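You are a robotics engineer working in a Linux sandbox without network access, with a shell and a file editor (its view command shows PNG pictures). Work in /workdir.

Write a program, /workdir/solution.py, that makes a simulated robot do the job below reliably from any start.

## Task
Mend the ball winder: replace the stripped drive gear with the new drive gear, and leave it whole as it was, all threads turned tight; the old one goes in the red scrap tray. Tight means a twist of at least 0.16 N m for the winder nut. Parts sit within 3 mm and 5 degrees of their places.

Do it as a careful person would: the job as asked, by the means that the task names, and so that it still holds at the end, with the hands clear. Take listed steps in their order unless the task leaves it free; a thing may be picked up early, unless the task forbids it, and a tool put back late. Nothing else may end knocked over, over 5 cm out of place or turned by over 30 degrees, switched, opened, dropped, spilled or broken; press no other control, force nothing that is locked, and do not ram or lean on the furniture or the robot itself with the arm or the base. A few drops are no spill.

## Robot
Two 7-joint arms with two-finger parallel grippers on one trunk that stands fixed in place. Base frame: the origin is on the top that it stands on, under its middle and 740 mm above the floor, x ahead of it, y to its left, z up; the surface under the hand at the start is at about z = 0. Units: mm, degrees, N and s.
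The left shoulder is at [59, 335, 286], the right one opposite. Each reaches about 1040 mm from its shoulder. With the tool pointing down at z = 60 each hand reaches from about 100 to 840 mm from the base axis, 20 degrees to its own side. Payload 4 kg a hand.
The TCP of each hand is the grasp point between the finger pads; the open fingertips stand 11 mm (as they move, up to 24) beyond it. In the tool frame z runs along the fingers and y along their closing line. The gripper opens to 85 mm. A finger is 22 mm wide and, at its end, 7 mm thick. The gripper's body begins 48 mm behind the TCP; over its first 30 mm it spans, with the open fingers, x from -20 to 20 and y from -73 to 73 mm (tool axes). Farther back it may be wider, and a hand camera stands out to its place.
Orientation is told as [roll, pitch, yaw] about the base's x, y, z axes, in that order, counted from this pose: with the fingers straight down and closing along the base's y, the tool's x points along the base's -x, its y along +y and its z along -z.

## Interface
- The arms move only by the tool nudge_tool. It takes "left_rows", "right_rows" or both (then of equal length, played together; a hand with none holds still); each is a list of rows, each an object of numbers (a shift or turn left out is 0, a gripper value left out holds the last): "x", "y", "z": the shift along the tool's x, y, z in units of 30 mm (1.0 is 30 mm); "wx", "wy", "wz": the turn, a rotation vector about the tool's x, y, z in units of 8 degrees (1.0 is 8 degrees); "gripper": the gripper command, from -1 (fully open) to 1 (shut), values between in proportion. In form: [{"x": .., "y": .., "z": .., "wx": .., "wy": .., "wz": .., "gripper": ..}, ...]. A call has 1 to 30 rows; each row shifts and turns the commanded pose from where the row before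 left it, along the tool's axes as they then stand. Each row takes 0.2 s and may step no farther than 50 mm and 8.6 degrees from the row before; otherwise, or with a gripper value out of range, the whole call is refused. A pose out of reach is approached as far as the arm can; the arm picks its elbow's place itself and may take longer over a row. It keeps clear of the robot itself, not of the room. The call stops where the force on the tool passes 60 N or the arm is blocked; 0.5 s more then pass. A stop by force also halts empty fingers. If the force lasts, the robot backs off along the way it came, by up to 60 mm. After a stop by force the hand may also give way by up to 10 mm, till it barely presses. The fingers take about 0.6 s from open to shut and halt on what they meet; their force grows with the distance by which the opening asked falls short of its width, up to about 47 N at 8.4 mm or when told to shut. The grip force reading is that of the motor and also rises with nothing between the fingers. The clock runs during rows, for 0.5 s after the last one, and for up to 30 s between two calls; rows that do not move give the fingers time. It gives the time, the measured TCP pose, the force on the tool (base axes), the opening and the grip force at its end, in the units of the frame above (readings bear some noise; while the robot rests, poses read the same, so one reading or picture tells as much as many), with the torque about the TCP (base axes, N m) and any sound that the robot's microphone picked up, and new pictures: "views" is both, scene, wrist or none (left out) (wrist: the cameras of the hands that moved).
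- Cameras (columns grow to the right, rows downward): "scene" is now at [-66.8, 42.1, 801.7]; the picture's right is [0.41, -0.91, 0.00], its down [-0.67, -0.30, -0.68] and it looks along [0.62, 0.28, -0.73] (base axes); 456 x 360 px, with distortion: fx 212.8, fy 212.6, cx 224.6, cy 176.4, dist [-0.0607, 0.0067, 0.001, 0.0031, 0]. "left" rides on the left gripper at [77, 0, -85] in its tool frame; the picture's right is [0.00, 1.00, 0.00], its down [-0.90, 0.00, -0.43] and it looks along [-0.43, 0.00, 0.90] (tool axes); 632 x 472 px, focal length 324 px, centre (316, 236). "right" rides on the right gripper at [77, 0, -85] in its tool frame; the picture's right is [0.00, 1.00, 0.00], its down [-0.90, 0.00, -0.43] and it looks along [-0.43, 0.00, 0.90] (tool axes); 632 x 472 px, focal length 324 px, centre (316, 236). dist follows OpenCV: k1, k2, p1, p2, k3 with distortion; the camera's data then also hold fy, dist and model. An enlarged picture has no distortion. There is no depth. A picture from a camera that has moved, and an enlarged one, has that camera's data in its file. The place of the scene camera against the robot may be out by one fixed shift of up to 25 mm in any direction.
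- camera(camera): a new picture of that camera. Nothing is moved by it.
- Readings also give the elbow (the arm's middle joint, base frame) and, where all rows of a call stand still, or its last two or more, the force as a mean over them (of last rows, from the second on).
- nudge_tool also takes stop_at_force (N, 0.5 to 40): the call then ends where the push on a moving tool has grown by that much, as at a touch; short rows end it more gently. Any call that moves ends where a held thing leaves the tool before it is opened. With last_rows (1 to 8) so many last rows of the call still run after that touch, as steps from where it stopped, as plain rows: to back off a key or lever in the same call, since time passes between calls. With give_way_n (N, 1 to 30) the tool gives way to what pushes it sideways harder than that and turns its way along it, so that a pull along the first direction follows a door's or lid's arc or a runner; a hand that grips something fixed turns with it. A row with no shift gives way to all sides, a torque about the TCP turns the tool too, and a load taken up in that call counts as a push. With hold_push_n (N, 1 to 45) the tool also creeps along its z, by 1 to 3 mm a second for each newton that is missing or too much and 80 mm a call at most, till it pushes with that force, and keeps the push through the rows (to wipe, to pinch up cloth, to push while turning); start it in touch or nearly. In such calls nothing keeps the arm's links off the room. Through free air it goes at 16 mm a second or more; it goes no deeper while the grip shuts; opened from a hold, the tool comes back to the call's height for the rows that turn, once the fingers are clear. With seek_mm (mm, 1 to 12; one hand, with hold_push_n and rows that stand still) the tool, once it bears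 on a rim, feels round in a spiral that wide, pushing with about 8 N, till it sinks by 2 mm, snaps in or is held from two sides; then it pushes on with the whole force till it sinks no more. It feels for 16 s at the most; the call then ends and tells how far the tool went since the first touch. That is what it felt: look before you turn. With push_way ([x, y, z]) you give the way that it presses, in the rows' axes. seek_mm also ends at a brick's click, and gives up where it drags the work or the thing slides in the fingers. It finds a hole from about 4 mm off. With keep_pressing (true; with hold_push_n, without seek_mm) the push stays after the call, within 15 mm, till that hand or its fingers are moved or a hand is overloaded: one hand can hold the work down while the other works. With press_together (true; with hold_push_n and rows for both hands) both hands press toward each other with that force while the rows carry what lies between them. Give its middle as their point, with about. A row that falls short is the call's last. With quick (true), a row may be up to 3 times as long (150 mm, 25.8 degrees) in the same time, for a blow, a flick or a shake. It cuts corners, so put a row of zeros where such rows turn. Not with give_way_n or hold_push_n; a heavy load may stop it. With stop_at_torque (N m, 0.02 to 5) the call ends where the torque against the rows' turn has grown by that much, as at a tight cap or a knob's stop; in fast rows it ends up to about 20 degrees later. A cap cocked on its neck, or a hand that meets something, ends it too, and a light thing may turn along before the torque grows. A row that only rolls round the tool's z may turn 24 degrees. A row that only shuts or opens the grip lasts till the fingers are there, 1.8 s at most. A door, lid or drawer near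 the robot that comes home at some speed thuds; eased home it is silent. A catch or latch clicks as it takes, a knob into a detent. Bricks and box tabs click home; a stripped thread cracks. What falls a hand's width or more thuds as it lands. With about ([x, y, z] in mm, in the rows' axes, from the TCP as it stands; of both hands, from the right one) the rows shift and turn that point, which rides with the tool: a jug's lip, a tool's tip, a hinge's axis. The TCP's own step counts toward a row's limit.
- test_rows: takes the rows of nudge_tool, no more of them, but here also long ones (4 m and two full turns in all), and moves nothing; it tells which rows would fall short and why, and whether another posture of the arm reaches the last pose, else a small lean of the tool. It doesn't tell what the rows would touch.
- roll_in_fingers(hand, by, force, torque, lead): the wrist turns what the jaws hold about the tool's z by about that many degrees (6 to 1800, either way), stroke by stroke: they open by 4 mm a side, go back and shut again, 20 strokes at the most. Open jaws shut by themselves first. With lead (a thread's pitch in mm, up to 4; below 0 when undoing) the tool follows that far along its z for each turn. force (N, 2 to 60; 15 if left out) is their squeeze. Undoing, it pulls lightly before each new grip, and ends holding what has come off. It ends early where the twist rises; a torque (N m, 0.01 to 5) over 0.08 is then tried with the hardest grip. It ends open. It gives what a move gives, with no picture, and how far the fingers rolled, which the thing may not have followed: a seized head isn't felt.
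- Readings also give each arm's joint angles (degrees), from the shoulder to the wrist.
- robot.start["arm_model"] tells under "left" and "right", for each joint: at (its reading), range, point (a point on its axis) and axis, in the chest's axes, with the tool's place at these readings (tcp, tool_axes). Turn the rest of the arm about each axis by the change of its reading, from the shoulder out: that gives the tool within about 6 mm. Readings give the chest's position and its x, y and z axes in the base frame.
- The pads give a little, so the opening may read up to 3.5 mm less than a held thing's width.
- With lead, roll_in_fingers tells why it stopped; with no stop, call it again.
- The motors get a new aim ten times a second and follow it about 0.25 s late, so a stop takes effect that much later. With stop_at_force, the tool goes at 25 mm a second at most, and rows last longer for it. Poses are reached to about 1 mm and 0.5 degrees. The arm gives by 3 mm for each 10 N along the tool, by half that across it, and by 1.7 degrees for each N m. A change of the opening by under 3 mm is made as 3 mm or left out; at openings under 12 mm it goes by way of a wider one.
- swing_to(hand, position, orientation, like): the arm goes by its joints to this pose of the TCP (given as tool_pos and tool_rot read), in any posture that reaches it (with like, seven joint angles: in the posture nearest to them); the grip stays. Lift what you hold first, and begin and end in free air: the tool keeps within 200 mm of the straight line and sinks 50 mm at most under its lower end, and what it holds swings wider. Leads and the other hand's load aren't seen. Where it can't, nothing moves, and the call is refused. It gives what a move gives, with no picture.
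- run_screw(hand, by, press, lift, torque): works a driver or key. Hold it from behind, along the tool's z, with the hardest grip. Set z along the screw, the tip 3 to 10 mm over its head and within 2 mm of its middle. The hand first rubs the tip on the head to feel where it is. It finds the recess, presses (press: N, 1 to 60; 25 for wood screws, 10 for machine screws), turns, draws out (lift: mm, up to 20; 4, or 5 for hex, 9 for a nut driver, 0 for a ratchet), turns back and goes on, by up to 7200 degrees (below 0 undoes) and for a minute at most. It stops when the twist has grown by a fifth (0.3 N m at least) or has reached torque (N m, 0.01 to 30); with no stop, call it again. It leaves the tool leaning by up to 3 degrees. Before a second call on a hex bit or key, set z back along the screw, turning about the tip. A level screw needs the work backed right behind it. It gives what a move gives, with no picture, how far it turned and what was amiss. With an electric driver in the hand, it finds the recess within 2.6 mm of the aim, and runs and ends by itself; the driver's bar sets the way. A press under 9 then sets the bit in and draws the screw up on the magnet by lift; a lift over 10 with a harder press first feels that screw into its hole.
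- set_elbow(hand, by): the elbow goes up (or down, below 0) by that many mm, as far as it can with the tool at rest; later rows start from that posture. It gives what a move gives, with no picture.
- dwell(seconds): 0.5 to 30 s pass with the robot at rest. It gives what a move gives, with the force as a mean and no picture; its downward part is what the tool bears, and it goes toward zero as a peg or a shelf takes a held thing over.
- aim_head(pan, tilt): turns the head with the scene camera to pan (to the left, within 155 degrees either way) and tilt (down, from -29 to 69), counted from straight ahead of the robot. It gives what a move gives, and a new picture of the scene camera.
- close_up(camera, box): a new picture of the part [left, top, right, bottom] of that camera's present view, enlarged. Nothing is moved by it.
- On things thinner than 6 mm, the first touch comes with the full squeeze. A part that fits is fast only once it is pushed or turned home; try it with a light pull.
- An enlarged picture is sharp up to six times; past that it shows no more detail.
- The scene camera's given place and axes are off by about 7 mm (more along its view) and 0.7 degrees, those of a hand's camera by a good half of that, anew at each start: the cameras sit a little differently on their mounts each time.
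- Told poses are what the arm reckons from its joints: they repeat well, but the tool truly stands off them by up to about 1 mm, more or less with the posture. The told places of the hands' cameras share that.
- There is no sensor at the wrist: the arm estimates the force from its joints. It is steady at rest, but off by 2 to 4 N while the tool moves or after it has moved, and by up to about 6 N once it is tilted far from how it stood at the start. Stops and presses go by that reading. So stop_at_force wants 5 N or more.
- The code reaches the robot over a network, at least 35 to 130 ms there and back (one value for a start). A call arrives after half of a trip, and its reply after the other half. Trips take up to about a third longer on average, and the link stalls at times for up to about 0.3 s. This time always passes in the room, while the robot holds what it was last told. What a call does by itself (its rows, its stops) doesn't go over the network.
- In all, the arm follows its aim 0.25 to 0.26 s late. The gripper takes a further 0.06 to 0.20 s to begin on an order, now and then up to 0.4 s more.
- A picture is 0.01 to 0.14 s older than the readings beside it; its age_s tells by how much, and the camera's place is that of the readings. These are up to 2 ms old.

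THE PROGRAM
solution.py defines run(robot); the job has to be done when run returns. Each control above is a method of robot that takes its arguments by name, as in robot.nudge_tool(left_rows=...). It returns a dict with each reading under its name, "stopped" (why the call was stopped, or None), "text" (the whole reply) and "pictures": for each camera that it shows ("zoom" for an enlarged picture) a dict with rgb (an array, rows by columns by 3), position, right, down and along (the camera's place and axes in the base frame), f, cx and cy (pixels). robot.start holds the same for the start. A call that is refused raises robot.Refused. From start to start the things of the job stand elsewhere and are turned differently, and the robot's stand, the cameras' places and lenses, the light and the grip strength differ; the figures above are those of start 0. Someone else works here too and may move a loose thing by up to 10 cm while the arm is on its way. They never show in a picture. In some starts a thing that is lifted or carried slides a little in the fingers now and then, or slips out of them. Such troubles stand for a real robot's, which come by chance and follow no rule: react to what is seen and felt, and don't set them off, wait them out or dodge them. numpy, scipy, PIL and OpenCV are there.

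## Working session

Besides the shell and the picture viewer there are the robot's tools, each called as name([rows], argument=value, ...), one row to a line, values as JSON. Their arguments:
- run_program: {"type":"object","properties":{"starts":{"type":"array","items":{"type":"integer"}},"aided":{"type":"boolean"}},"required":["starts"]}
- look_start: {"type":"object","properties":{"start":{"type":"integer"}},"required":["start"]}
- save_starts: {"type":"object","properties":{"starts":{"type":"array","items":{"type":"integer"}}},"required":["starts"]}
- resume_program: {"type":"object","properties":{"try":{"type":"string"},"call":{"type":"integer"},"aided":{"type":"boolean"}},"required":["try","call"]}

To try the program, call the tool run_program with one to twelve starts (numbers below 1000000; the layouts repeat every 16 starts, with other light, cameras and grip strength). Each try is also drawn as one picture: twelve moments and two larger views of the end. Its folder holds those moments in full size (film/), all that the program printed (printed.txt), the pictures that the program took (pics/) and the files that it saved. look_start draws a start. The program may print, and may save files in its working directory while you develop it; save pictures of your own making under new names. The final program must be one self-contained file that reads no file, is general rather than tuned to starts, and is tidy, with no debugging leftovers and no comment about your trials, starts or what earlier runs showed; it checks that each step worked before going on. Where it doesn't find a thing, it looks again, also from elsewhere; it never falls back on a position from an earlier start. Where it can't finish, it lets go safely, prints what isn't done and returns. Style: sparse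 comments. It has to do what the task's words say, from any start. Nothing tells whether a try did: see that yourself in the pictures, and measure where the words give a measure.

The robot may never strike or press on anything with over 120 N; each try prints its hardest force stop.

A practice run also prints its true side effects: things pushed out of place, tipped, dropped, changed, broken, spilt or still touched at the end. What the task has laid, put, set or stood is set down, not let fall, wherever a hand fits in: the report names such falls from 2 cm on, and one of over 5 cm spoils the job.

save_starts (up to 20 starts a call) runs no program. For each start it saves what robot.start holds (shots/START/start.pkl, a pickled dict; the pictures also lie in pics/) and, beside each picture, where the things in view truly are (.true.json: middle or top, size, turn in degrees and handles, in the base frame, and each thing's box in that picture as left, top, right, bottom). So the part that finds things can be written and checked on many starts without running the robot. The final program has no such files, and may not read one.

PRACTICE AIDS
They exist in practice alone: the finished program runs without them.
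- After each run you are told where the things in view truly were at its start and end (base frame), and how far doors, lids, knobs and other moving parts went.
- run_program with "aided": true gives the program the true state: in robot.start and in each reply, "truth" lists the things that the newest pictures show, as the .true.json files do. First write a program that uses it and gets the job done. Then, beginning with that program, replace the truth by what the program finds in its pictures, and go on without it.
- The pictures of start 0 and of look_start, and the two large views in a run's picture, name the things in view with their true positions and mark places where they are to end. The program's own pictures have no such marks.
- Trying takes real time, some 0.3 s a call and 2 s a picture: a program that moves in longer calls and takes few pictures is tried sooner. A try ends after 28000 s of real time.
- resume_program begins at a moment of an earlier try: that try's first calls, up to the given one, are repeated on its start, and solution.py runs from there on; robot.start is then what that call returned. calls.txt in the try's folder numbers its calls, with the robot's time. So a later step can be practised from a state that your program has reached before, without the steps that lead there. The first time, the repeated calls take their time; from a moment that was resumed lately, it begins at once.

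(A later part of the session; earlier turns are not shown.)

```bash
cd /workdir && cat src/e_bench.py
```

```text
# ---------------------------------------------------------------- what lies where

BOARD = np.array([[-410.0, -110.0], [410.0, 230.0]])
GRID_MIDDLE, GRID_SPAN, CELL = np.array([0.0, 80.0, 0.0]), np.array([600.0, 400.0, 0.0]), 4.0
CONVINCING, CERTAIN = 0.36, 0.55
LEANS = [side * lean for lean in (12, 25, 35, 42, 50, 58, 66, 75, 90, 105, 122, 130, 145, 160) for side in (1, -1)] + [0, 180]
ROUND, FLATS = range(0, 360, 15), (0, 180)
ROOMS = (16, 7)

# Where pads can take a part: at x, between two heights, across this width, from these sides.
Site = namedtuple('Site', 'x low high width spins')


class Hold:
    """A tool pose in a part's frame, from the point midway between the pads and how far the fingertips pass it."""

    def __init__(self, point, rot, beyond, width, room, cost):
        self.T = pose(point + (beyond - fingertip(width)) * rot[:, 2], rot)
        self.point, self.width, self.opening, self.cost = point, width, min(85, int(width + room)), cost + 16 - room


def site_holds(site, best_lean, cost):
    for spin, lean, room in product(site.spins, LEANS, ROOMS):
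        angle = np.radians(min(abs(lean), 180 - abs(lean)))
        beyond = min(6.0, 11 * np.tan(angle))
        inset = 11 * np.sin(angle) + beyond * np.cos(angle)
        point = np.array([site.x, 0, site.low + inset if abs(lean) <= 90 else site.high - inset])
        yield Hold(point, hand_turn(spin + 180, lean), beyond, site.width, room,
                   cost + abs(lean - best_lean) / 8 + (3 if spin and site.spins is not ROUND else 0))


def rough_holds(part, outward):
    """Holds from above on any two opposite spots of a part as it lies."""
    middle, along = part.shape.middle(), heading(part.T[:3, 2 if part.round else 0])
    points = np.r_[part.shape.skin[:, :3], part.shape.edges[:, :3]] - middle
    for yaw, slant in product(ROUND, (0, 15, 30, 45)):
        rot = part.T[:3, :3].T @ turned(outward * slant) @ hand_turn(along + yaw)
        local = points @ rot
        for x in np.linspace(local[:, 0].min(), local[:, 0].max(), 11)[1:-1]:
            near_pads = local[np.abs(local[:, 0] - x) < 14]
            for tip in near_pads[:, 2].min() + np.array([8, 11, 16, 24, 34]):
                wide = near_pads[near_pads[:, 2] < tip + 3]
                pinched = wide[(np.abs(wide[:, 0] - x) < 10) & (wide[:, 2] < tip - 1)]
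                width = np.ptp(pinched[:, 1]) if len(pinched) else 0
                if not 5 < width < 74 or np.ptp(wide[:, 1]) > width + 1.5:
                    continue
                left, right = (pinched[np.abs(pinched[:, 1] - y) < 1.2].mean(0) for y in (pinched[:, 1].min(), pinched[:, 1].max()))
                skew, (_, y, z) = np.linalg.norm((right - left)[::2]) / width, (left + right) / 2
                if skew < 0.8:
                    cost = 8 * skew + np.hypot(x, y) / 6 + 30 / (tip - z)
                    yield from (Hold(middle + rot @ (x, y, z), rot, tip - z, width, room, cost) for room in ROOMS)


class Part:
    """A thing on the bench. Seat, entry and park are given in the frame of the winder's base.

    entry is the height of the foot where the close fit begins, period its symmetry about the vertical,
    lean the best slant of the hand, tumble the largest tilt that a fall may leave it at.
    """

    def __init__(self, name, shape, seat=None, entry=0, park=None, sites=(), period=360, lean=0, tumble=0):
        self.name, self.shape, self.entry, self.park = name, shape, entry, park
        self.sites, self.period, self.tumble = sites, period, tumble
        self.seat = None if seat is None else pose(seat)
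        self.round = bool(sites) and sites[0].spins is ROUND
        self.holds = [hold for k, site in enumerate(sites) for hold in site_holds(site, lean, 6 * k)]
        self.mounted = False
        self.T = None

    def points(self, count=400):
        return self.shape.skin[::max(1, len(self.shape.skin) // count), :3]

    def middle(self):
        return carry(self.T, self.shape.middle())

    def toppled(self):
        return self.tumble > 90 and tilt_of(self.T) > 35


def joined(parts, frame=np.eye(4)):
    shape = Shape()
    for part in parts:
        shape.join(part.shape, inv(frame) @ part.T)
    return shape


class Bench:
    def __init__(self, arm):
        self.arm, self.light, self.correction = arm, Light(), np.eye(4)
        gear = dict(seat=(GEAR_X, 0, 20), entry=81, park=(230, 130), period=90, tumble=66,
                    sites=[Site(0, 12.5, 32, 24, ROUND)])
        self.old = Part('stripped drive gear', gear_shape(YELLOW), **gear)
        self.new = Part('new drive gear', gear_shape(WHITE), lean=35, **gear)
        self.bridge = Part('bridge', bridge_shape(), (0, 0, 40), entry=54, park=(-245, 150), tumble=90,
                           sites=[Site(x, 2, 10, 42, FLATS) for x in (0, 30, -55, 55)])
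        self.crank = Part('crank', crank_shape(), (GEAR_X, 0, 54), entry=66, park=(-20, 190), tumble=180,
                          sites=[Site(-15, 2, 10, 30, FLATS), Site(-22, 2, 10, 76, (90, 270))])
        self.nut = Part('nut', nut_shape(), (GEAR_X, 0, 67), entry=81, park=(-35, 120), period=90, tumble=180,
                        sites=[Site(0, 4, 12, 27.5, ROUND)])
        self.bobbin = Part('bobbin', bobbin_shape(), (PINION_X, 0, 54), entry=85, park=(100, 150), period=90,
                           lean=25, tumble=180, sites=[Site(0, 38, 55, 37, ROUND)])
        self.base = Part('base', base_shape(), (0, 0, 0))
        self.pinion = Part('pinion', pinion_shape(), (PINION_X, 0, 20), period=90)
        self.tray = Part('scrap tray', tray_shape(), park=(-290, 0), period=90)
        self.parts = [self.base, self.pinion, self.old, self.bridge, self.crank, self.nut, self.bobbin, self.new, self.tray]
        self.drivers = {self.crank: self.new, self.bobbin: self.pinion}
        self.square = square_shape(WHITE)
        self.home = None
        self.held, self.grip = None, None

    def others(self, *left_out):
        return [p for p in self.parts if p.T is not None and p not in left_out]

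    def blockers(self, *left_out):
        return np.concatenate([NO_SOLIDS] + [p.shape.solids @ inv(p.T) for p in self.others(*left_out)])

    def surfaces(self, *left_out):
        return np.concatenate([carry(p.T, p.shape.skin[:, :3]) for p in self.others(*left_out)])

    def on_board(self, points, margin=0.0):
        flat = carry(inv(self.home), points)[..., :2]
        return np.all((flat > BOARD[0] + margin) & (flat < BOARD[1] - margin), axis=-1)

    def floor(self, points):
        """The height of the mat, of the table round it, and of the leaning leaflet and the basket behind it."""
        along, across, _ = np.moveaxis(carry(inv(self.home), points), -1, 0)
        behind = BOARD[0, 1] - 24 - across
        clutter = np.clip(1.8 * behind, 85 * (along < -120), 290) * (behind > 0)
        return self.home[2, 3] + (clutter - BOARD_HEIGHT) * ~self.on_board(points, -3)

    def heights(self, margin, *left_out):
        """A function that gives the height of whatever stands within `margin` of each point."""
        count = (2 * GRID_SPAN[:2] / CELL + 1).astype(int)

        def cells(points):
            index = ((carry(inv(self.home), points) - GRID_MIDDLE + GRID_SPAN)[..., :2] / CELL).round().astype(int)
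            return tuple(np.moveaxis(np.clip(index, 0, count - 1), -1, 0))

        grid = self.floor(carry(self.home, lattice(GRID_MIDDLE, GRID_SPAN, CELL))).reshape(count)
        points = self.surfaces(*left_out)
        np.maximum.at(grid, cells(points), points[:, 2])
        grid = ndimage.maximum_filter(grid, 2 * int(round(margin / CELL)) + 1)
        return lambda points: grid[cells(points)]

    def grounded(self, tool, width):
        points = carry(tool, hand_points(width))
        return np.any(points[:, 2] < self.floor(points) + 1)

    def touches(self, tool, width, points, margin=1.5):
        """Whether the hand at this pose would touch any of the points."""
        points = carry(inv(tool), points[np.linalg.norm(points - carry(tool, (0, 0, -100)), axis=1) < 200])
        for piece, planes in zip(hand_pieces(width), hand_solids(width)):
            close = points[np.all((points > piece.min(0) - margin) & (points < piece.max(0) + margin), axis=1)]
            if np.any((close @ planes[:, :3].T + planes[:, 3]).max(1) < margin):
                return True
        return False

    def flat(self, T, level=0.0):
        return upright((T[0, 3], T[1, 3], self.home[2, 3] + level), yaw_of(T))

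    def laid(self, part, spot, rot):
        """The pose of a part that lies on the mat, turned like this, with its middle over a spot."""
        at = spot - rot @ part.shape.middle()
        return pose((at[0], at[1], self.home[2, 3] - (part.shape.skin[:, :3] @ rot[2]).min()), rot)

    def look(self, *details):
        """A picture from the hand, and an enlarged one round each (point, radius)."""
        arm = self.arm
        picture = arm.picture()
        camera, hand = arm.pose @ arm.mount @ self.correction, hand_solids(arm.width)[:-1] @ inv(arm.pose)
        views = [View(picture, camera, hand)]
        for point, radius in details:
            pixel, depth = views[0].project(point)
            half = views[0].size / 2 / np.clip(depth * views[0].size[1] / (2 * radius * views[0].f), 1.2, 5)
            middle = np.clip(pixel, half, views[0].size - half)
            views.append(View(arm.picture(np.r_[middle - half, middle + half]), camera, hand))
        if self.held:
            self.held.T = arm.pose @ self.grip
        return views

    # ---- the winder

    def winder(self):
        members = [p for p in self.parts if p.mounted]
        return joined(members, self.base.T), members

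    def put_winder(self, T):
        change = T @ inv(self.base.T)
        for p in self.parts:
            if p.mounted:
                p.T = change @ p.T

    def find_winder(self, view, around):
        for p in self.parts[:7]:
            p.T, p.mounted = p.seat, True
        shape, _ = self.winder()
        around = np.r_[around[:2], BOARD_HEIGHT + shape.middle()[2]]
        clues = Clues(view, self.light, (WOOD, YELLOW, BROWN, TEAL), Shape(), lambda points, margin=0: True)
        guesses = sweep(shape, [clues], attitudes(8, 0, 360), 8, lattice(around, (150, 150, 0), 4), 0, around, 3)
        found = best_fit(shape, [T for _, T in guesses], [view], NO_SOLIDS, (12, 12, 15, 0.5, 0.5, 5), 14)
        self.put_winder(found.T)
        self.home = upright(found.T[:3, 3], yaw_of(found.T))
        return found.score > 0.3

    def calibrate(self, shots, reach):
        """Solve for the camera's mount and the winder's place from (view, told camera pose) shots."""
        shape, _ = self.winder()
        seen = []
        for view, told in shots:
            view.camera = told @ self.correction
            found = fit(shape, self.home, [view], NO_SOLIDS, (6, 6, 6, 0.7, 0.7, 0.7), reach)
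            if found.score > 0.3:
                doubt = inv(found.information + 0.01 * np.eye(6)) + np.diag([0.35] * 3 + [0.07] * 3) ** 2
                seen.append((told, inv(view.camera) @ found.T, inv(np.linalg.cholesky(doubt))))

        def misfit(x):
            errors = [scale @ twist_of(inv(upright(x[6:9], x[9])) @ told @ twist(x[:6]) @ relative) for told, relative, scale in seen]
            return np.concatenate(errors + [x[:6] / [4, 4, 7, 0.45, 0.45, 0.45], [(x[8] - BOARD_HEIGHT) / 4]])

        x = least_squares(misfit, np.r_[twist_of(self.correction), self.home[:3, 3], yaw_of(self.home)], loss='soft_l1', f_scale=2).x
        self.correction, self.home = twist(x[:6]), upright(x[6:9], x[9])
        self.put_winder(self.home)
        return len(seen)

    def sample_mat(self, views):
        points, tones = carry(self.home, lattice((0, 150, 0), (380, 60, 0), 10)), []
        for view in views:
            pixels = view.project(points)[0]
            tones.append(view.sample(view.tones, pixels)[view.holds(pixels) & (pixels[:, 1] < 0.55 * view.size[1])])
        self.light = Light(np.median(np.concatenate(tones), axis=0), 0.02)

    def track_winder(self, views):
        shape, members = self.winder()
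        found = fit(shape, self.home, views, self.blockers(*members), (1.2, 1.2, 0.5, 0.08, 0.08, 0.3), 3.5, start=self.base.T)
        if found.score > CONVINCING and found.seen > 100:
            self.put_winder(found.T)

    # ---- single parts

    def match(self, part, starts, views, spread, reach):
        """The best edge fit from these poses, trying also the turns that the part's outline leaves open."""
        turns = {self.old: (0, -2, 2), self.new: (0, -2, 2), self.bobbin: (0, -22, 22, 45), self.bridge: (0, 180),
                 self.pinion: range(-45, 45, 9)}.get(part, (0,))
        if part is self.nut:
            spread = (*spread[:5], 0.05)
        starts = [T @ upright((0, 0, 0), turn) for T in starts for turn in turns]
        return best_fit(part.shape, starts, views, self.blockers(part), spread, reach)

    def convinces(self, part, found, views):
        paint, share = paint_match(part.shape, found.T, views[0], self.blockers(part), self.light)
        return found.score > CONVINCING and found.seen > 25 and (paint > 0.3 or share < 0.15 or found.score > CERTAIN)

    def square_up(self, part, views):
        """The teeth tell a gear's turn only within a tooth; its square tells the rest."""
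        others, scores = self.blockers(part), []
        turns = [part.T @ upright((0, 0, 0), 6 * k) for k in range(-7, 8)]
        for T in turns:
            solids = np.r_[others, part.shape.solids @ inv(T)]
            scores.append(agreement(self.square, T, views[-1], solids))
        scores[7] += 0.03
        part.T = turns[int(np.argmax(scores))]

    def on_mat(self, T):
        return tilt_of(T) < 3 and abs(T[2, 3] - self.home[2, 3]) < 2.5

    def measure(self, part, views, reach=4.0):
        """Refine the pose of a part that is about where it is believed to be; tells whether it is."""
        if part.mounted:
            self.track_winder(views)
            found = self.match(part, [part.T], views, (1.5, 1.5, 2, 1.5, 1.5, 3), reach)
        elif self.on_mat(part.T):
            found = self.match(part, [self.flat(part.T)], views, (4, 4, 0.6, 0.15, 0.15, 4), reach)
        else:
            found = self.match(part, [part.T], views, (2, 2, 2, 2, 2, 4), reach)
        if not self.convinces(part, found, views):
            return False
        part.T = found.T
        if part is self.new and len(views) > 1:
            self.square_up(part, views)
        return True

    def gap(self, part, T):
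        """How far a part at T is from resting on something; below zero it is sunk into it."""
        points = carry(T, part.points(1500))
        gaps = [(points @ planes[:, :3].T + planes[:, 3]).max(1).min() for planes in self.blockers(part)]
        return min((points[:, 2] - self.home[2, 3] + BOARD_HEIGHT * ~self.on_board(points)).min(), *gaps)

    def guesses(self, part, views, places, around, tilts):
        """Scored poses that suit the unexplained colours and edges, for each of these limits on the tilt."""
        paints, known = set(part.shape.paint) - {-1}, joined(self.others(part))
        clues = [Clues(view, self.light, list(paints), known, self.on_board) for view in views]
        step = np.clip(1700 / part.shape.size().max(), 9, 24)
        floor = self.home[2, 3] - BOARD_HEIGHT * ~self.on_board(places, part.shape.size().max() / 3)
        found, points = [], part.points()
        for tilt in tilts:
            rotations = [rot for rot in attitudes(step, tilt, 1 if part.round else part.period) if np.ptp(points @ rot[2]) < 140]
            found += sweep(part.shape, clues, rotations, step, places, floor, around, 6 if tilt else 4)
        return sorted(found, key=lambda guess: -guess[0])

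    def board_places(self, view, height, span):
        """Places all over the board about this height, and the one in the middle of the view."""
        places = carry(self.home, lattice((*BOARD.mean(0), height), (*np.ptp(BOARD, axis=0) / 2 + 30, span), 4 if span == 0 else 6))
        return places, view.ground(view.size[None] * [0.5, 0.4], self.home[2, 3] + height)[0]

    def search(self, part, views):
        """Look for a part standing upright anywhere on the mat."""
        fits = []
        for score, T in self.guesses(part, views[:1], *self.board_places(views[0], part.shape.middle()[2], 0), [0]):
            if score > 0.1:
                T = self.match(part, [self.flat(T)], views, (6, 6, 1, 0.2, 0.2, 10), 9).T
                fits.append(self.match(part, [self.flat(T)], views, (3, 3, 0.8, 0.2, 0.2, 3), 3))
        for found in sorted(fits, key=lambda found: -found.score):
            if found.score > 0.5 and self.convinces(part, found, views) and self.gap(part, found.T) > -3:
                part.T, part.mounted = found.T, False
                return True
        return False

    def leads(self, part, view, tried):
        """The likeliest untried places in a view of a part that may lie in any way."""
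        places, around = self.board_places(view, 30, 24)
        for _ in range(3):
            for spot in tried:
                places = places[np.linalg.norm((places - spot)[:, :2], axis=1) > 55]
            score, T = self.guesses(part, [view], places, around, [part.tumble])[0]
            if score < 0.2:
                return
            tried.append(carry(T, part.shape.middle()))
            yield tried[-1]

    def settle(self, part, T, views):
        """Fit a freely lying part from a rough pose; gives a rating and the pose."""
        others, middle = self.blockers(part), pose(part.shape.middle())
        T = fit(part.shape, T, views, others, (5, 5, 5, 10, 10, 10), 3 + part.shape.size().max() / 20, T @ middle).T
        T = self.match(part, [T], views, (3, 3, 3, 4, 4, 4), 3).T
        singly = [fit(part.shape, T, [view], others, (0.7,) * 6, 1.5, T @ middle) for view in views]
        edges = sum(found.score * found.seen for found in singly) / (sum(found.seen for found in singly) + 20)
        paint = np.median([paint_match(part.shape, T, view, others, self.light)[0] for view in views])
        return edges + 0.2 * (paint - 0.8) - 0.05 * np.clip(abs(self.gap(part, T)) - 1.5, 0, 5), T

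    def locate(self, part, views, spot):
        """Find a part that lies in any way near a spot, from views of several sides."""
        size, middle = part.shape.size().max(), pose(part.shape.middle())
        around = np.r_[spot[:2], self.home[2, 3] + 35]
        places = lattice(around + 20 * UP, (60 + size / 4, 60 + size / 4, 55), 2.5 + size / 80)
        guesses = self.guesses(part, views, places, around, {0, part.tumble})
        rating, T = max((self.settle(part, T, views) for _, T in guesses), key=lambda item: item[0])
        rough, chance = guesses[0], np.random.default_rng()
        for k in range(90 if rough[0] > 0.35 else 0):
            if rating > CERTAIN:
                break
            start, flip, turn = ((T, 0, 600), (rough[1], 0, 1800), (T, 180, 150))[k % (3 if part.tumble > 90 else 2)]
            jolt = twist(chance.normal(size=6) * np.repeat([2, turn / size], 3)) @ pose(rot=turned((flip, 0, 0)))
            rating, T = max((rating, T), self.settle(part, start @ middle @ jolt @ inv(middle), views), key=lambda item: item[0])
        self.rating = rating
        if rating < CONVINCING:
            return False
        part.T = T
        part.mounted = part.seat is not None and tilt_of(T) < 8 and np.linalg.norm((T - self.base.T @ part.seat)[:2, 3]) < 3 \
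            and (self.base.T @ part.seat)[2, 3] - 3 < T[2, 3] < self.base.T[2, 3] + part.entry - 2
        return True

    def track_held(self, views):
        """Measure how the held part sits in the fingers; tells whether it was recognised."""
        part, tool = self.held, self.arm.pose
        pads = tool @ pose((0, 0, fingertip(self.arm.width) - 8))
        others, before = self.blockers(part), part.T
        loose = (2.5, 0.5, 2.5, 0.5, 3, 2 if part.round and part is not self.nut else 0.5)
        found = fit(part.shape, before, views, others, loose, 3.5, pads)
        if found.score < 0.5 or not near(found.T, before, 1.5, 1.0):
            slides = [pads @ twist(np.array([0, 0, 0, 0, turn, 0.0])) @ inv(pads) @ shifted(before, -UP * drop)
                      for turn in (0, -5, 5, -11, 11, -18, 18) for drop in (0, 5)]
            wide = (5, 0.5, 5, 0.7, 10, loose[5])
            found = max([found] + [fit(part.shape, before, views, others, wide, 5, pads, T) for T in slides], key=lambda f: f.score)
        if found.score < 0.3:
            return False
        # One camera judges depth poorly: a small change along its line of sight is not believed.
        sight = unit(pads[:3, 3] - views[0].camera[:3, 3])
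        depth = sight @ (carry(found.T @ inv(before), pads[:3, 3]) - pads[:3, 3])
        part.T = shifted(found.T, -sight * np.clip(0.8 * depth, -1, 1))
        if part is self.new and len(views) > 1:
            self.square_up(part, views)
        self.grip = inv(tool) @ part.T
        return True

    def mat_is_free(self, part, T, view):
        """Whether the mat shows bare all round the place where a part is to lie."""
        skin = carry(inv(self.home) @ T, part.points()) * [1, 1, 0]
        points = carry(self.home, lattice((skin.min(0) + skin.max(0)) / 2, np.ptp(skin, axis=0) / 2 + (12, 12, 0), 5))
        pixels = view.project(points)[0]
        seen = view.holds(pixels) & self.on_board(points, 4)
        seen &= ~hidden(points, view.camera[:3, 3], np.r_[view.hand, self.blockers()], -2)
        if seen.sum() < 10:
            return True
        tones = view.sample(view.tones, pixels[seen])
        return np.mean(np.max([self.light.agree(tones, p) for p in PAINTS if p != MAT], axis=0) > 0.7) < 0.08
```

```bash
cd /workdir && sed -n 1,300p src/f_job.py
```

```text
# ---------------------------------------------------------------- the job

NUT_LOOSE = 6.4
NUT_PITCH = 1.0
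NUT_TORQUE = 0.3
HEADROOM = 8.0
NUDGES = ((0, 0), (-1, 0), (1, 0), (0, 1), (0, -1), (-2, 0), (2, 0), (1.5, 1.5), (-1.5, -1.5), (1.5, -1.5), (-1.5, 1.5))


def spun(T, angle):
    return T @ upright((0, 0, 0), angle)


def quarter_nearest(T, other):
    return spun(T, 90 * round(yaw_of(inv(T) @ other) / 90))


class Job:
    def __init__(self, robot):
        self.robot, self.arm = robot, Arm(robot)
        self.bench, self.rest = Bench(self.arm), self.arm.pose

    # ---- getting about

    def clearance(self):
        """A function that tells by how much a tool pose is too low for safe travel."""
        b = self.bench
        heights, cargo = b.heights(8, b.held), hand_points(self.arm.width)
        if b.held:
            cargo = np.r_[cargo, carry(b.grip, b.held.points(1500))]

        def lack(T):
            points = carry(T, cargo)
            return (heights(points) + HEADROOM - points[:, 2]).max()
        return lack

    def travel(self, goal):
        """Go to a pose, or to the first safe one above it, by the lowest short way over the parts."""
        arm, lack, start = self.arm, self.clearance(), self.arm.pose
        goal = shifted(goal, UP * max(0.0, lack(goal)))
        direct = arm.line(start, goal, 10, 5)
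        s = np.arange(1, len(direct) + 1) / len(direct)
        side = np.cross(goal[:3, 3] - start[:3, 3], UP)
        best = None
        for bow in (0, -0.15, 0.15, -0.3, 0.3):
            path = [shifted(T, side * bow * np.sin(np.pi * t)) for T, t in zip(direct, s)]
            need = np.array([lack(T) for T in path])
            for first in np.unique(np.linspace(max(0.0, min(lack(start), need[0])), max(0.0, need.max()), 9)):
                last = max(0.0, ((need - first * (1 - s)) / s).max())
                way = [shifted(T, UP * (first + (last - first) * t)) for T, t in zip(path, s)]
                slack = np.array([arm.slack(T) for T in way])
                cost = first + last + 1.5 * abs(bow) ** 1.5 * np.linalg.norm(side) + 20 * max(0.0, 8 - slack.min(), slack.max() - 460)
                if best is None or cost < best[0]:
                    best = cost, first, last, way
        _, first, last, way = best
        step = 25 if self.bench.held else 40
        poses = arm.line(start, shifted(start, UP * first), step) + [shifted(start, UP * first)] if first > 1 else []
        for T, following in zip(way, way[1:]):
            if not near(poses[-1] if poses else start, following, step, 8.3):
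                poses.append(T)
        poses += way[-1:]
        if last > 1:
            poses += way[-1:] + arm.line(way[-1], goal, step)
        if not arm.follow(poses) or not near(arm.pose, goal, 8, 4):
            raise Hindered('the hand did not get to its place')

    def watch(self, point, distance, yaw=None, lean=15, details=()):
        arm = self.arm
        tool = arm.gaze(point, distance, arm.azimuth(point) - 180 if yaw is None else yaw, lean)
        if tool is None:
            return []
        with suppress(Hindered):
            self.travel(tool)
        if not arm.holding and arm.width < 80:
            arm.jaws(85)
        return self.bench.look(*details)

    # ---- finding things

    def bobbin_spots(self):
        """Places of teal patches of the bobbin's size, from the first pictures and then from a look round."""
        def pictures():
            yield from (self.robot.start['pictures'][name] for name in ('left', 'scene', 'right'))
            for pan in (30, -20, 80):
                yield self.robot.aim_head(pan=pan, tilt=45)['pictures']['scene']

        for picture in pictures():
            view = View(picture, camera_pose(picture))
            _, _, stats, middles = cv2.connectedComponentsWithStats((self.bench.light.agree(view.tones, TEAL) > 0.8).astype(np.uint8))
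            spots = view.ground(middles[1:], 100.0)
            areas = stats[1:, cv2.CC_STAT_AREA] * (view.project(spots)[1] / view.f) ** 2
            yield from (spots[k] for k in np.argsort(np.abs(np.log(areas / 3500)))[:2] if 700 < areas[k] < 12000)

    def survey(self):
        arm, b = self.arm, self.bench
        arm.jaws(85)
        for spot in self.bobbin_spots():
            above = arm.gaze(spot - UP * 50, 400, arm.azimuth(spot) - 180, 20)
            if above is not None and arm.follow(arm.line(arm.pose, above) + [above]):
                views = b.look()
                if b.find_winder(views[0], spot):
                    break
        else:
            raise Unfinished('the winder was not found')
        shots = [(views[0], arm.pose @ arm.mount)]
        b.calibrate(shots, 5)
        b.sample_mat(views)
        for turn, lean in ((90, -25), (270, 35), (180, 20)):
            views = self.watch(carry(b.home, (0, 0, 45)), 280, yaw_of(b.home) - turn, lean)
            if views:
                shots.append((views[0], arm.pose @ arm.mount))
                b.calibrate(shots, 10)
        if b.calibrate(shots, 3) < 3:
            raise Unfinished('the winder could not be measured')
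        b.sample_mat([view for view, _ in shots])
        self.note_turns([view for view, _ in shots[1:]])
        self.find(b.tray)
        self.find(b.new)

    def note_turns(self, views):
        """Record how the crank and the bobbin are turned, so that they go back the same way."""
        b = self.bench
        for part, driven in ((b.crank, (b.old, b.new, b.nut)), (b.bobbin, (b.pinion,))):
            starts = [spun(part.T, yaw) for yaw in range(0, part.period, 10)]
            found = best_fit(part.shape, starts, views, b.blockers(part), (0.4, 0.4, 0.5, 1, 1, 8), 5)
            if not b.convinces(part, found, views):
                raise Unfinished(f'the {part.name} is not on the winder')
            for p in (part, *driven):
                p.seat = upright(p.seat[:3, 3], wrap(yaw_of(inv(b.base.T) @ found.T), part.period))
                if p.mounted:
                    p.T = b.base.T @ p.seat

    def examine(self, part, spot):
        """Look at a spot from three sides for a part that may lie in any way."""
        b, views = self.bench, []
        spot = np.r_[spot[:2], b.home[2, 3] + 35]
        for yaw, lean in ((None, 15), (yaw_of(b.home) - 90, -25), (yaw_of(b.home) - 180, 45)):
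            views += self.watch(spot, 300, yaw, lean, [(spot, 60 + part.shape.size().max() / 2)])[1:]
        if len(views) < 2:
            return False
        b.track_winder(views)
        return b.locate(part, views, spot)

    def scan(self, part, point, turn, tried):
        b = self.bench
        views = self.watch(point, 380, self.arm.azimuth(point) - 180 + turn)
        return views and (b.search(part, views) or any(self.examine(part, spot) for spot in b.leads(part, views[0], tried)))

    def find(self, part):
        """Look for a part round its last place, then all over the board."""
        b = self.bench
        if part.T is not None and ((b.on_mat(part.T) and self.scan(part, part.middle(), 0, [])) or self.examine(part, part.middle())):
            return
        along = sorted((-230, 0, 230), key=lambda x: abs(x - part.park[0]))
        for turn, across in ((0, 70), (60, 70), (30, -40)):
            tried = []
            if any(self.scan(part, carry(b.home, (x, across, 0)), turn, tried) for x in along):
                return
        raise Unfinished(f'the {part.name} was not found')

    def confirm(self, part, views):
        if not (views and self.bench.measure(part, views)):
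            self.find(part)

    def details(self, part):
        b = self.bench
        close = {b.new: (40, 30), b.nut: (8, 32), b.bobbin: (70, 32), b.crank: (10, 40), b.pinion: (45, 32)}
        return [(carry(part.T, UP * close[part][0]), close[part][1])] if part in close else []

    # ---- planning a grasp

    def strain(self, tool):
        """How awkward a tool pose is for the arm."""
        arm = self.arm
        slant = 180 - tilt_of(tool)
        if slant > 68 or abs(tool[2, 1]) > 0.65 or not arm.reaches(tool):
            return np.inf
        slack = arm.slack(shifted(tool, UP * 75))
        return np.inf if slack < 10 else abs(arm.roll(tool)) / 50 + max(0, 40 - slack) / 10 + max(0, slant - 42) / 4 + 8 * abs(tool[2, 1])

    def has_access(self, part, T, hold):
        """Whether the open hand can come straight down to a hold on a part at T."""
        b, tool = self.bench, T @ hold.T
        if b.grounded(tool, hold.opening):
            return False
        points = np.r_[b.surfaces(part), carry(T, part.shape.skin[:, :3])]
        return not any(b.touches(shifted(tool, UP * up), hold.opening, points) for up in (0, 12, 25, 40, 60))

    def ends(self, part, hold, goal):
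        """A toppled part may also be set down leaning, to drop upright, or lying so that the next grasp can right it."""
        yield 0, goal
        if part.toppled() and tilt_of(goal) < 1:
            spot = carry(goal, part.shape.middle())
            for angle in (12, -12, 22, -22) + ((90, -90) if tilt_of(part.T) > 125 else ()):
                yield abs(angle) / 3, self.bench.laid(part, spot, turned((goal @ hold.T)[:3, 1] * angle) @ goal[:3, :3])
            rot = turned(UP * (yaw_of(goal) - heading(part.T[:3, 2]))) @ part.T[:3, :3]
            yield 40 + abs(wrap(yaw_of(goal) - self.arm.azimuth(spot) - 180)) / 6, self.bench.laid(part, spot, rot)

    def plan(self, part, goals, rough):
        """The easiest hold, with the pose in which it leaves the part."""
        holds = rough_holds(part, self.arm.outward(part.middle())) if rough else part.holds
        holds = [(hold.cost + self.strain(part.T @ hold.T), hold) for hold in holds]
        holds = [(cost, hold) for cost, hold in sorted(holds, key=lambda item: item[0]) if cost < np.inf]
        reachable = lru_cache(None)(partial(self.has_access, part, part.T))
        if rough:
            holds = list(islice(((cost, hold) for cost, hold in holds if reachable(hold)), 20))
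        for poses in islice(goals(part), 10):
            ways = [(cost + extra + self.strain(end @ hold.T), hold, end)
                    for cost, hold in holds for goal in poses for extra, end in self.ends(part, hold, goal)]
            ways = (way for way in sorted(ways, key=lambda way: way[0]) if way[0] < np.inf and reachable(way[1]))
            for _, hold, end in islice(ways, 120):
                if self.has_access(part, end, hold):
                    return hold, end
            holds = [(cost, hold) for cost, hold in holds if reachable(hold)]
        raise Awkward(f'there is no way to take the {part.name}')

    def free_places(self, part, rots=None):
        """Lists of poses on the mat with room for a part, the nearest to its usual place first."""
        b = self.bench
        heights, points, taken = b.heights(20, part), part.points(200), []
        if rots is None:
            rots = [spun(b.home, yaw)[:3, :3] for yaw in range(0, 360, 30 if part.toppled() else part.period)]
        for spot in sorted(lattice((0, 150, 0), (380, 60, 0), 10), key=lambda spot: np.linalg.norm(spot[:2] - part.park)):
            if all(np.linalg.norm(spot - other) > 25 for other in taken):
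                poses = [b.laid(part, carry(b.home, spot), rot) for rot in rots]
                poses = [T for T in poses if b.on_board(carry(T, points), 3).all() and heights(carry(T, points)).max() < b.home[2, 3] + 1]
                if poses:
                    taken.append(spot)
                    yield poses

    def open_places(self, part):
        """Free places for a part that stays tilted as it is; a flat one on its edge is leant over, to fall flat."""
        rot = turned(UP * wrap(yaw_of(self.bench.home) - yaw_of(part.T), 180)) @ part.T[:3, :3]
        if tilt_of(rot) > 60 and not part.toppled():
            rot = turned(unit(np.cross(rot[:, 2], UP)) * 33) @ rot
        return self.free_places(part, [turned(UP * yaw) @ rot for yaw in range(0, 360, 45)])

    def tray_places(self, part):
        yield [spun(self.bench.flat(self.bench.tray.T, 4), yaw) for yaw in range(0, 360, 45)]

    def seat(self, part):
        b = self.bench
        seat = b.base.T @ part.seat
        if part in b.drivers:
            return spun(seat, wrap(yaw_of(b.drivers[part].T) - yaw_of(seat), 90))
        return shifted(seat, UP * NUT_LOOSE) if part is b.nut else seat

    def seat_places(self, part):
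        yield [spun(self.seat(part), yaw) for yaw in range(0, 360, part.period)]

    # ---- taking and putting

    def approach(self, part, goals, rough):
        """Hover over a part and measure it until the grasp is settled."""
        b = self.bench
        hold, end = self.plan(part, goals, rough)
        for _ in range(6):
            believed, tool = part.T, part.T @ hold.T
            self.travel(shifted(tool, UP * 40))
            if abs(self.arm.width - hold.opening) > 2:
                self.arm.jaws(hold.opening)
            views = b.look(*self.details(part))
            seen = b.measure(part, views)
            if seen and near(part.T, believed, 6, 2.5):
                return hold, end
            if not seen:
                self.find(part)
            hold, end = self.plan(part, goals, rough)
            if seen and near(part.T @ hold.T, tool, 8, 9):
                return hold, end
        raise Hindered(f'the {part.name} keeps moving')

    def lift(self):
        return self.arm.rise(max(12.0, self.clearance()(self.arm.pose) + 1), 5, stop_at_force=16)

    def pick(self, part, goals, rough=False):
        arm, b = self.arm, self.bench
        hold, end = self.approach(part, goals, rough)
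        tool = part.T @ hold.T
        hold.cost += 3
        if not arm.sink(tool, (6, 0)):
            raise Hindered(f'the fingers met something on the way to the {part.name}')
        arm.jaws(0)
        if not (2 if rough else hold.width - 4.5) < arm.reply['left_grip_width'] < hold.width + 2.5:
            raise Hindered(f'the {part.name} is not between the fingers')
        grip = inv(arm.pose) @ part.T
        b.held, b.grip, arm.holding = part, shifted(grip, (0, -carry(grip, hold.point)[1], 0)), True
        part.mounted = False
        if not self.lift():
            arm.move(tool, 3, stop_at_force=12)
            self.release()
            raise Hindered(f'the {part.name} does not come free')
        hold.cost -= 3
        return end

    def release(self):
        arm, b = self.arm, self.bench
        if b.held:
```

```bash
cd /workdir && sed -n 300,600p src/f_job.py
```

```text
        if b.held:
            b.held.T = arm.pose @ b.grip
        b.held = None
        arm.jaws(min(85, arm.width + 16))
        top = shifted(arm.pose, UP * 42)
        arm.follow(arm.line(arm.pose, top, 11) + [top])

    def hover(self, goal, height):
        self.travel(shifted(goal, UP * height) @ inv(self.bench.grip))

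    def lower(self, goal, gentle_from, force=11):
        """Sink till the held part is just past `goal`, slowly from that height on; gives what is still missing."""
        arm, b = self.arm, self.bench
        tool = goal @ inv(b.grip)
        slow, start = shifted(tool, UP * min(gentle_from, arm.pose[2, 3] - tool[2, 3])), arm.pose
        poses = arm.line(start, slow, 3.5) if start[2, 3] > slow[2, 3] + 0.5 else []
        free = arm.follow(poses + arm.line(slow, shifted(tool, -UP), 1.4), stop_at_force=force)
        gap = arm.pose[2, 3] - tool[2, 3]
        if not free:
            arm.rise(1.0)
        return gap

    def another_place(self, part, rot, avoid=None):
        b = self.bench
        for (T,) in self.free_places(part, [rot]):
            if (avoid is None or not near(T, avoid, 30, 1)) and self.strain(T @ inv(b.grip)) < np.inf:
                return T
        raise Unfinished(f'there is no room to lay the {part.name} down')

    def park(self, part, goal):
        b = self.bench
        for attempt in range(5):
            self.hover(goal, 14)
            views = b.look()
            doubt = 3 if b.track_held(views) and not attempt else 12
            if b.mat_is_free(part, goal, views[0]) or attempt == 4:
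                self.arm.align(goal @ inv(b.grip))
                if self.lower(goal, doubt + 1) < doubt:
                    self.release()
                    part.T = part.T if part.toppled() else b.flat(part.T)
                    return
            self.arm.rise(60)
            views = b.look()
            for other in b.others(part):
                if not other.mounted and not b.measure(other, views):
                    b.search(other, views)
            goal = self.another_place(part, goal[:3, :3], goal)
        raise Unfinished(f'the {part.name} cannot be laid down')

    def discard(self, part, goal):
        b = self.bench
        for _ in range(4):
            self.hover(goal, 26)
            views = b.look()
            b.track_held(views)
            seen = b.measure(b.tray, views, 6)
            if not seen:
                self.find(b.tray)
            before, goal = goal, pose(b.flat(b.tray.T, 4)[:3, 3], goal[:3, :3])
            if seen and near(before, goal, 10, 1):
                self.arm.align(goal @ inv(b.grip))
                if self.lower(goal, 4) < 3:
                    self.release()
                    part.T = b.flat(part.T, 4)
                    return
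                self.arm.rise(25)
        raise Hindered(f'the {part.name} does not go into the tray')

    def install(self, part, goal):
        arm, b = self.arm, self.bench
        entry = part.entry - (goal[2, 3] - b.base.T[2, 3])
        self.hover(goal, entry + 10)
        nudges = list(NUDGES)
        for _ in range(len(NUDGES) + 6):
            part.T = arm.pose @ b.grip
            views = b.look(*self.details(part))
            if not b.track_held(views):
                raise Hindered(f'the {part.name} sits askew in the fingers')
            b.track_winder(views)
            goal = quarter_nearest(self.seat(part), part.T if part is b.new else goal)
            tool = goal @ inv(b.grip)
            if b.touches(tool, arm.width + 10, b.surfaces(part), 0.5) or not arm.reaches(tool):
                raise Hindered(f'the {part.name} has shifted too far in the fingers')
            height = max(part.T[2, 3] - goal[2, 3], entry + 3)
            if not near(shifted(tool, UP * (arm.pose[2, 3] - tool[2, 3])), arm.pose, 4, 2.5):
                self.hover(goal, height)
                continue
            goal = shifted(goal, turned(UP * heading(tool[:3, 1])) @ np.r_[nudges.pop(0)[::-1], 0])
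            if arm.sink(goal @ inv(b.grip), (entry + 5.5, entry + 2), 4):
                gap = self.lower(shifted(goal, UP * (entry - 4)), 10) + entry - 4
                if gap < entry - 3:
                    gap = self.lower(goal, 3, 14)
                if gap < 1.6:
                    self.release()
                    part.T, part.mounted = goal, True
                    return
            arm.rise(max(5.0, tool[2, 3] + entry + 10 - arm.pose[2, 3]), 4)
            if not nudges:
                break
        raise Hindered(f'the {part.name} does not go onto the winder')

    def seated(self, part):
        seat, loose = self.seat(part), part is self.bench.nut
        turn = abs(wrap(yaw_of(part.T) - yaw_of(seat), part.period))
        return np.linalg.norm(part.T[:3, 3] - seat[:3, 3]) < 2.2 and tilt_of(part.T) < (8 if loose else 3.8) and (loose or turn < 4)

    def parked(self, part):
        return self.bench.on_mat(part.T)

    def in_tray(self, part):
        x, y, z = (inv(self.bench.tray.T) @ part.T)[:3, 3]
        return max(abs(x), abs(y)) < 16 and z < 7 and tilt_of(part.T) < 4

    def recover(self, part):
        """Get the hand empty and clear, and find the part again."""
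        arm, b = self.arm, self.bench
        if arm.holding and self.lift():
            self.park(part, self.another_place(part, b.flat(arm.pose @ b.grip)[:3, :3]))
            self.confirm(part, b.look(*self.details(part)))
        else:
            self.release()
            part.mounted = False
            self.find(part)

    def bring(self, part, attempt, arrived):
        """Repeat an attempt to move a part until it is seen where it belongs.

        A part that is awkward to take is first shifted into the open, and one that has toppled is stood up.
        """
        upset = None
        for _ in range(12):
            try:
                if upset:
                    self.recover(part)
                awkward, upset = isinstance(upset, Awkward), None
                if awkward:
                    self.park(part, self.pick(part, self.open_places, rough=True))
                elif part.toppled():
                    self.park(part, self.pick(part, self.free_places))
                else:
                    attempt()
                self.confirm(part, self.bench.look(*self.details(part)))
                if arrived(part):
                    return
            except (Slipped, Hindered) as trouble:
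                print(f'{part.name}: {trouble}; trying again')
                upset = trouble
        raise Unfinished(f'the {part.name} could not be moved to its place')

    # ---- the nut

    def over_nut(self):
        """Measure the nut from above; gives its height over the seat and the tool pose that turns it."""
        b, site = self.bench, self.bench.nut.sites[0]
        rot, reach = hand_turn(yaw_of(b.crank.T) + 180), site.low + fingertip(site.width)
        self.travel(pose(b.nut.T[:3, 3] + UP * (reach + 36), rot))
        views = b.look(*self.details(b.nut))
        b.track_winder(views)
        seat = b.base.T @ b.nut.seat
        found = b.match(b.nut, [shifted(seat, UP * up) for up in (0, 3, NUT_LOOSE)], views, (0.3, 0.3, 4, 0.7, 0.7, 1), 3)
        if not b.convinces(b.nut, found, views):
            raise Hindered('the nut is not on its stud')
        b.nut.T = found.T
        return found.T[2, 3] - seat[2, 3], pose((*seat[:2, 3], found.T[2, 3] + reach), rot)

    def reach_nut(self, tool):
        self.arm.jaws(self.bench.nut.sites[0].width + 9)
        if not self.arm.sink(tool, (6, 0)):
            raise Hindered('the fingers met something on the way to the nut')

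    def spin_nut(self, tool, strokes):
        """Turn the nut by strokes of a third of a turn; a negative number undoes it."""
        arm, way, width = self.arm, float(np.sign(strokes)), self.bench.nut.sites[0].width
        lead = way * NUT_PITCH / 3
        self.reach_nut(tool)
        for k in range(abs(strokes)):
            too_high = np.clip(arm.pose[2, 3] - tool[2, 3] + k * lead, -1, 1)
            if not arm.send(roll_rows(-way * (120 if k else 60), too_high / 2) + [jaw_command(0 if way < 0 and k == 0 else width - 6)]
                            + roll_rows(way * 120, lead) + [jaw_command(width + 9)]):
                raise Hindered('the hand was stopped while turning the nut')
        arm.send(roll_rows(-way * 60, 0))
        arm.rise(30, 10)

    def undo_nut(self):
        for attempt in range(5):
            height, tool = self.over_nut()
            if attempt and height > NUT_LOOSE - 0.8:
                return
            self.spin_nut(tool, -int(np.ceil((NUT_LOOSE - np.clip(height, 0, NUT_LOOSE)) * 3 / NUT_PITCH + 2.5)))
        raise Hindered('the nut does not come undone')

    def tighten_nut(self):
        tight = False
        for _ in range(7):
            height, tool = self.over_nut()
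            if height > 1.2:
                self.spin_nut(tool, int((height - 0.3) * 3 / NUT_PITCH))
            elif tight:
                return
            else:
                self.reach_nut(tool)
                tight = any(self.wrench() for _ in range(4))
                self.arm.rise(30, 10)
        raise Hindered('the nut does not go tight')

    def wrench(self):
        """Roll the nut on; tells whether it stood firm against the full torque."""
        reply = self.arm.take(self.robot.roll_in_fingers(hand='left', by=540, force=15, lead=NUT_PITCH, torque=NUT_TORQUE))
        return 'torque asked for' in (reply['stopped'] or '') and abs(reply['fingers rolled']) < 10

    # ---- all of it

    def take_off(self, part):
        def attempt():
            if part is self.bench.nut and part.mounted:
                self.undo_nut()
            self.park(part, self.pick(part, self.free_places))
        self.bring(part, attempt, self.parked)

    def scrap(self):
        part = self.bench.old
        self.bring(part, lambda: self.discard(part, self.pick(part, self.tray_places)), self.in_tray)

    def put_on(self, part):
        b = self.bench

        def attempt():
            if part in b.drivers and not part.mounted:
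                driver = b.drivers[part]
                details = self.details(driver)
                views = self.watch(details[0][0], 220, lean=30, details=details)
                if views:
                    b.measure(driver, views)
            self.install(part, self.pick(part, self.seat_places))
        self.bring(part, attempt, self.seated)

    def fasten(self):
        nut = self.bench.nut
        for _ in range(3):
            if not nut.mounted:
                self.put_on(nut)
            try:
                return self.tighten_nut()
            except Hindered as trouble:
                print(f'{nut.name}: {trouble}; trying again')
                self.recover(nut)
        raise Unfinished('the nut could not be tightened')

    def check_tray(self):
        b = self.bench
        views = self.watch(b.tray.middle(), 320)
        self.confirm(b.tray, views)
        self.confirm(b.old, views)
        if not self.in_tray(b.old):
            self.scrap()

    def steps(self):
        b = self.bench
        return ([('find the winder, the tray and the new gear', self.survey)]
                + [(f'take off the {p.name}', partial(self.take_off, p)) for p in (b.bobbin, b.nut, b.crank, b.bridge)]
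                + [('put the stripped gear in the tray', self.scrap)]
                + [(f'fit the {p.name}', partial(self.put_on, p)) for p in (b.new, b.bridge, b.crank)]
                + [('fit and tighten the nut', self.fasten), ('fit the bobbin', partial(self.put_on, b.bobbin)),
                   ('check the tray', self.check_tray)])

    def withdraw(self):
        """Set down whatever is held and take the hand clear."""
        arm, b = self.arm, self.bench
        if arm.holding:
            arm.rise(b.home[2, 3] - 5 - carry(arm.pose @ b.grip, b.held.points())[:, 2].min(), 2.5, stop_at_force=10)
        self.release()
        if arm.pose[2, 3] < 230:
            arm.rise(230 - arm.pose[2, 3])
        if b.home is not None:
            with suppress(Hindered):
                self.travel(self.rest)


def run(robot):
    job = Job(robot)
    steps = job.steps()
    try:
        while steps:
            steps[0][1]()
            steps.pop(0)
        print('The winder is mended.')
    except (Unfinished, Hindered, Slipped, robot.Refused) as trouble:
        print(f'Stopped: {trouble}. Not done: {"; ".join(name for name, _ in steps)}.')
    try:
        job.withdraw()
    except Slipped:
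        job.withdraw()
```

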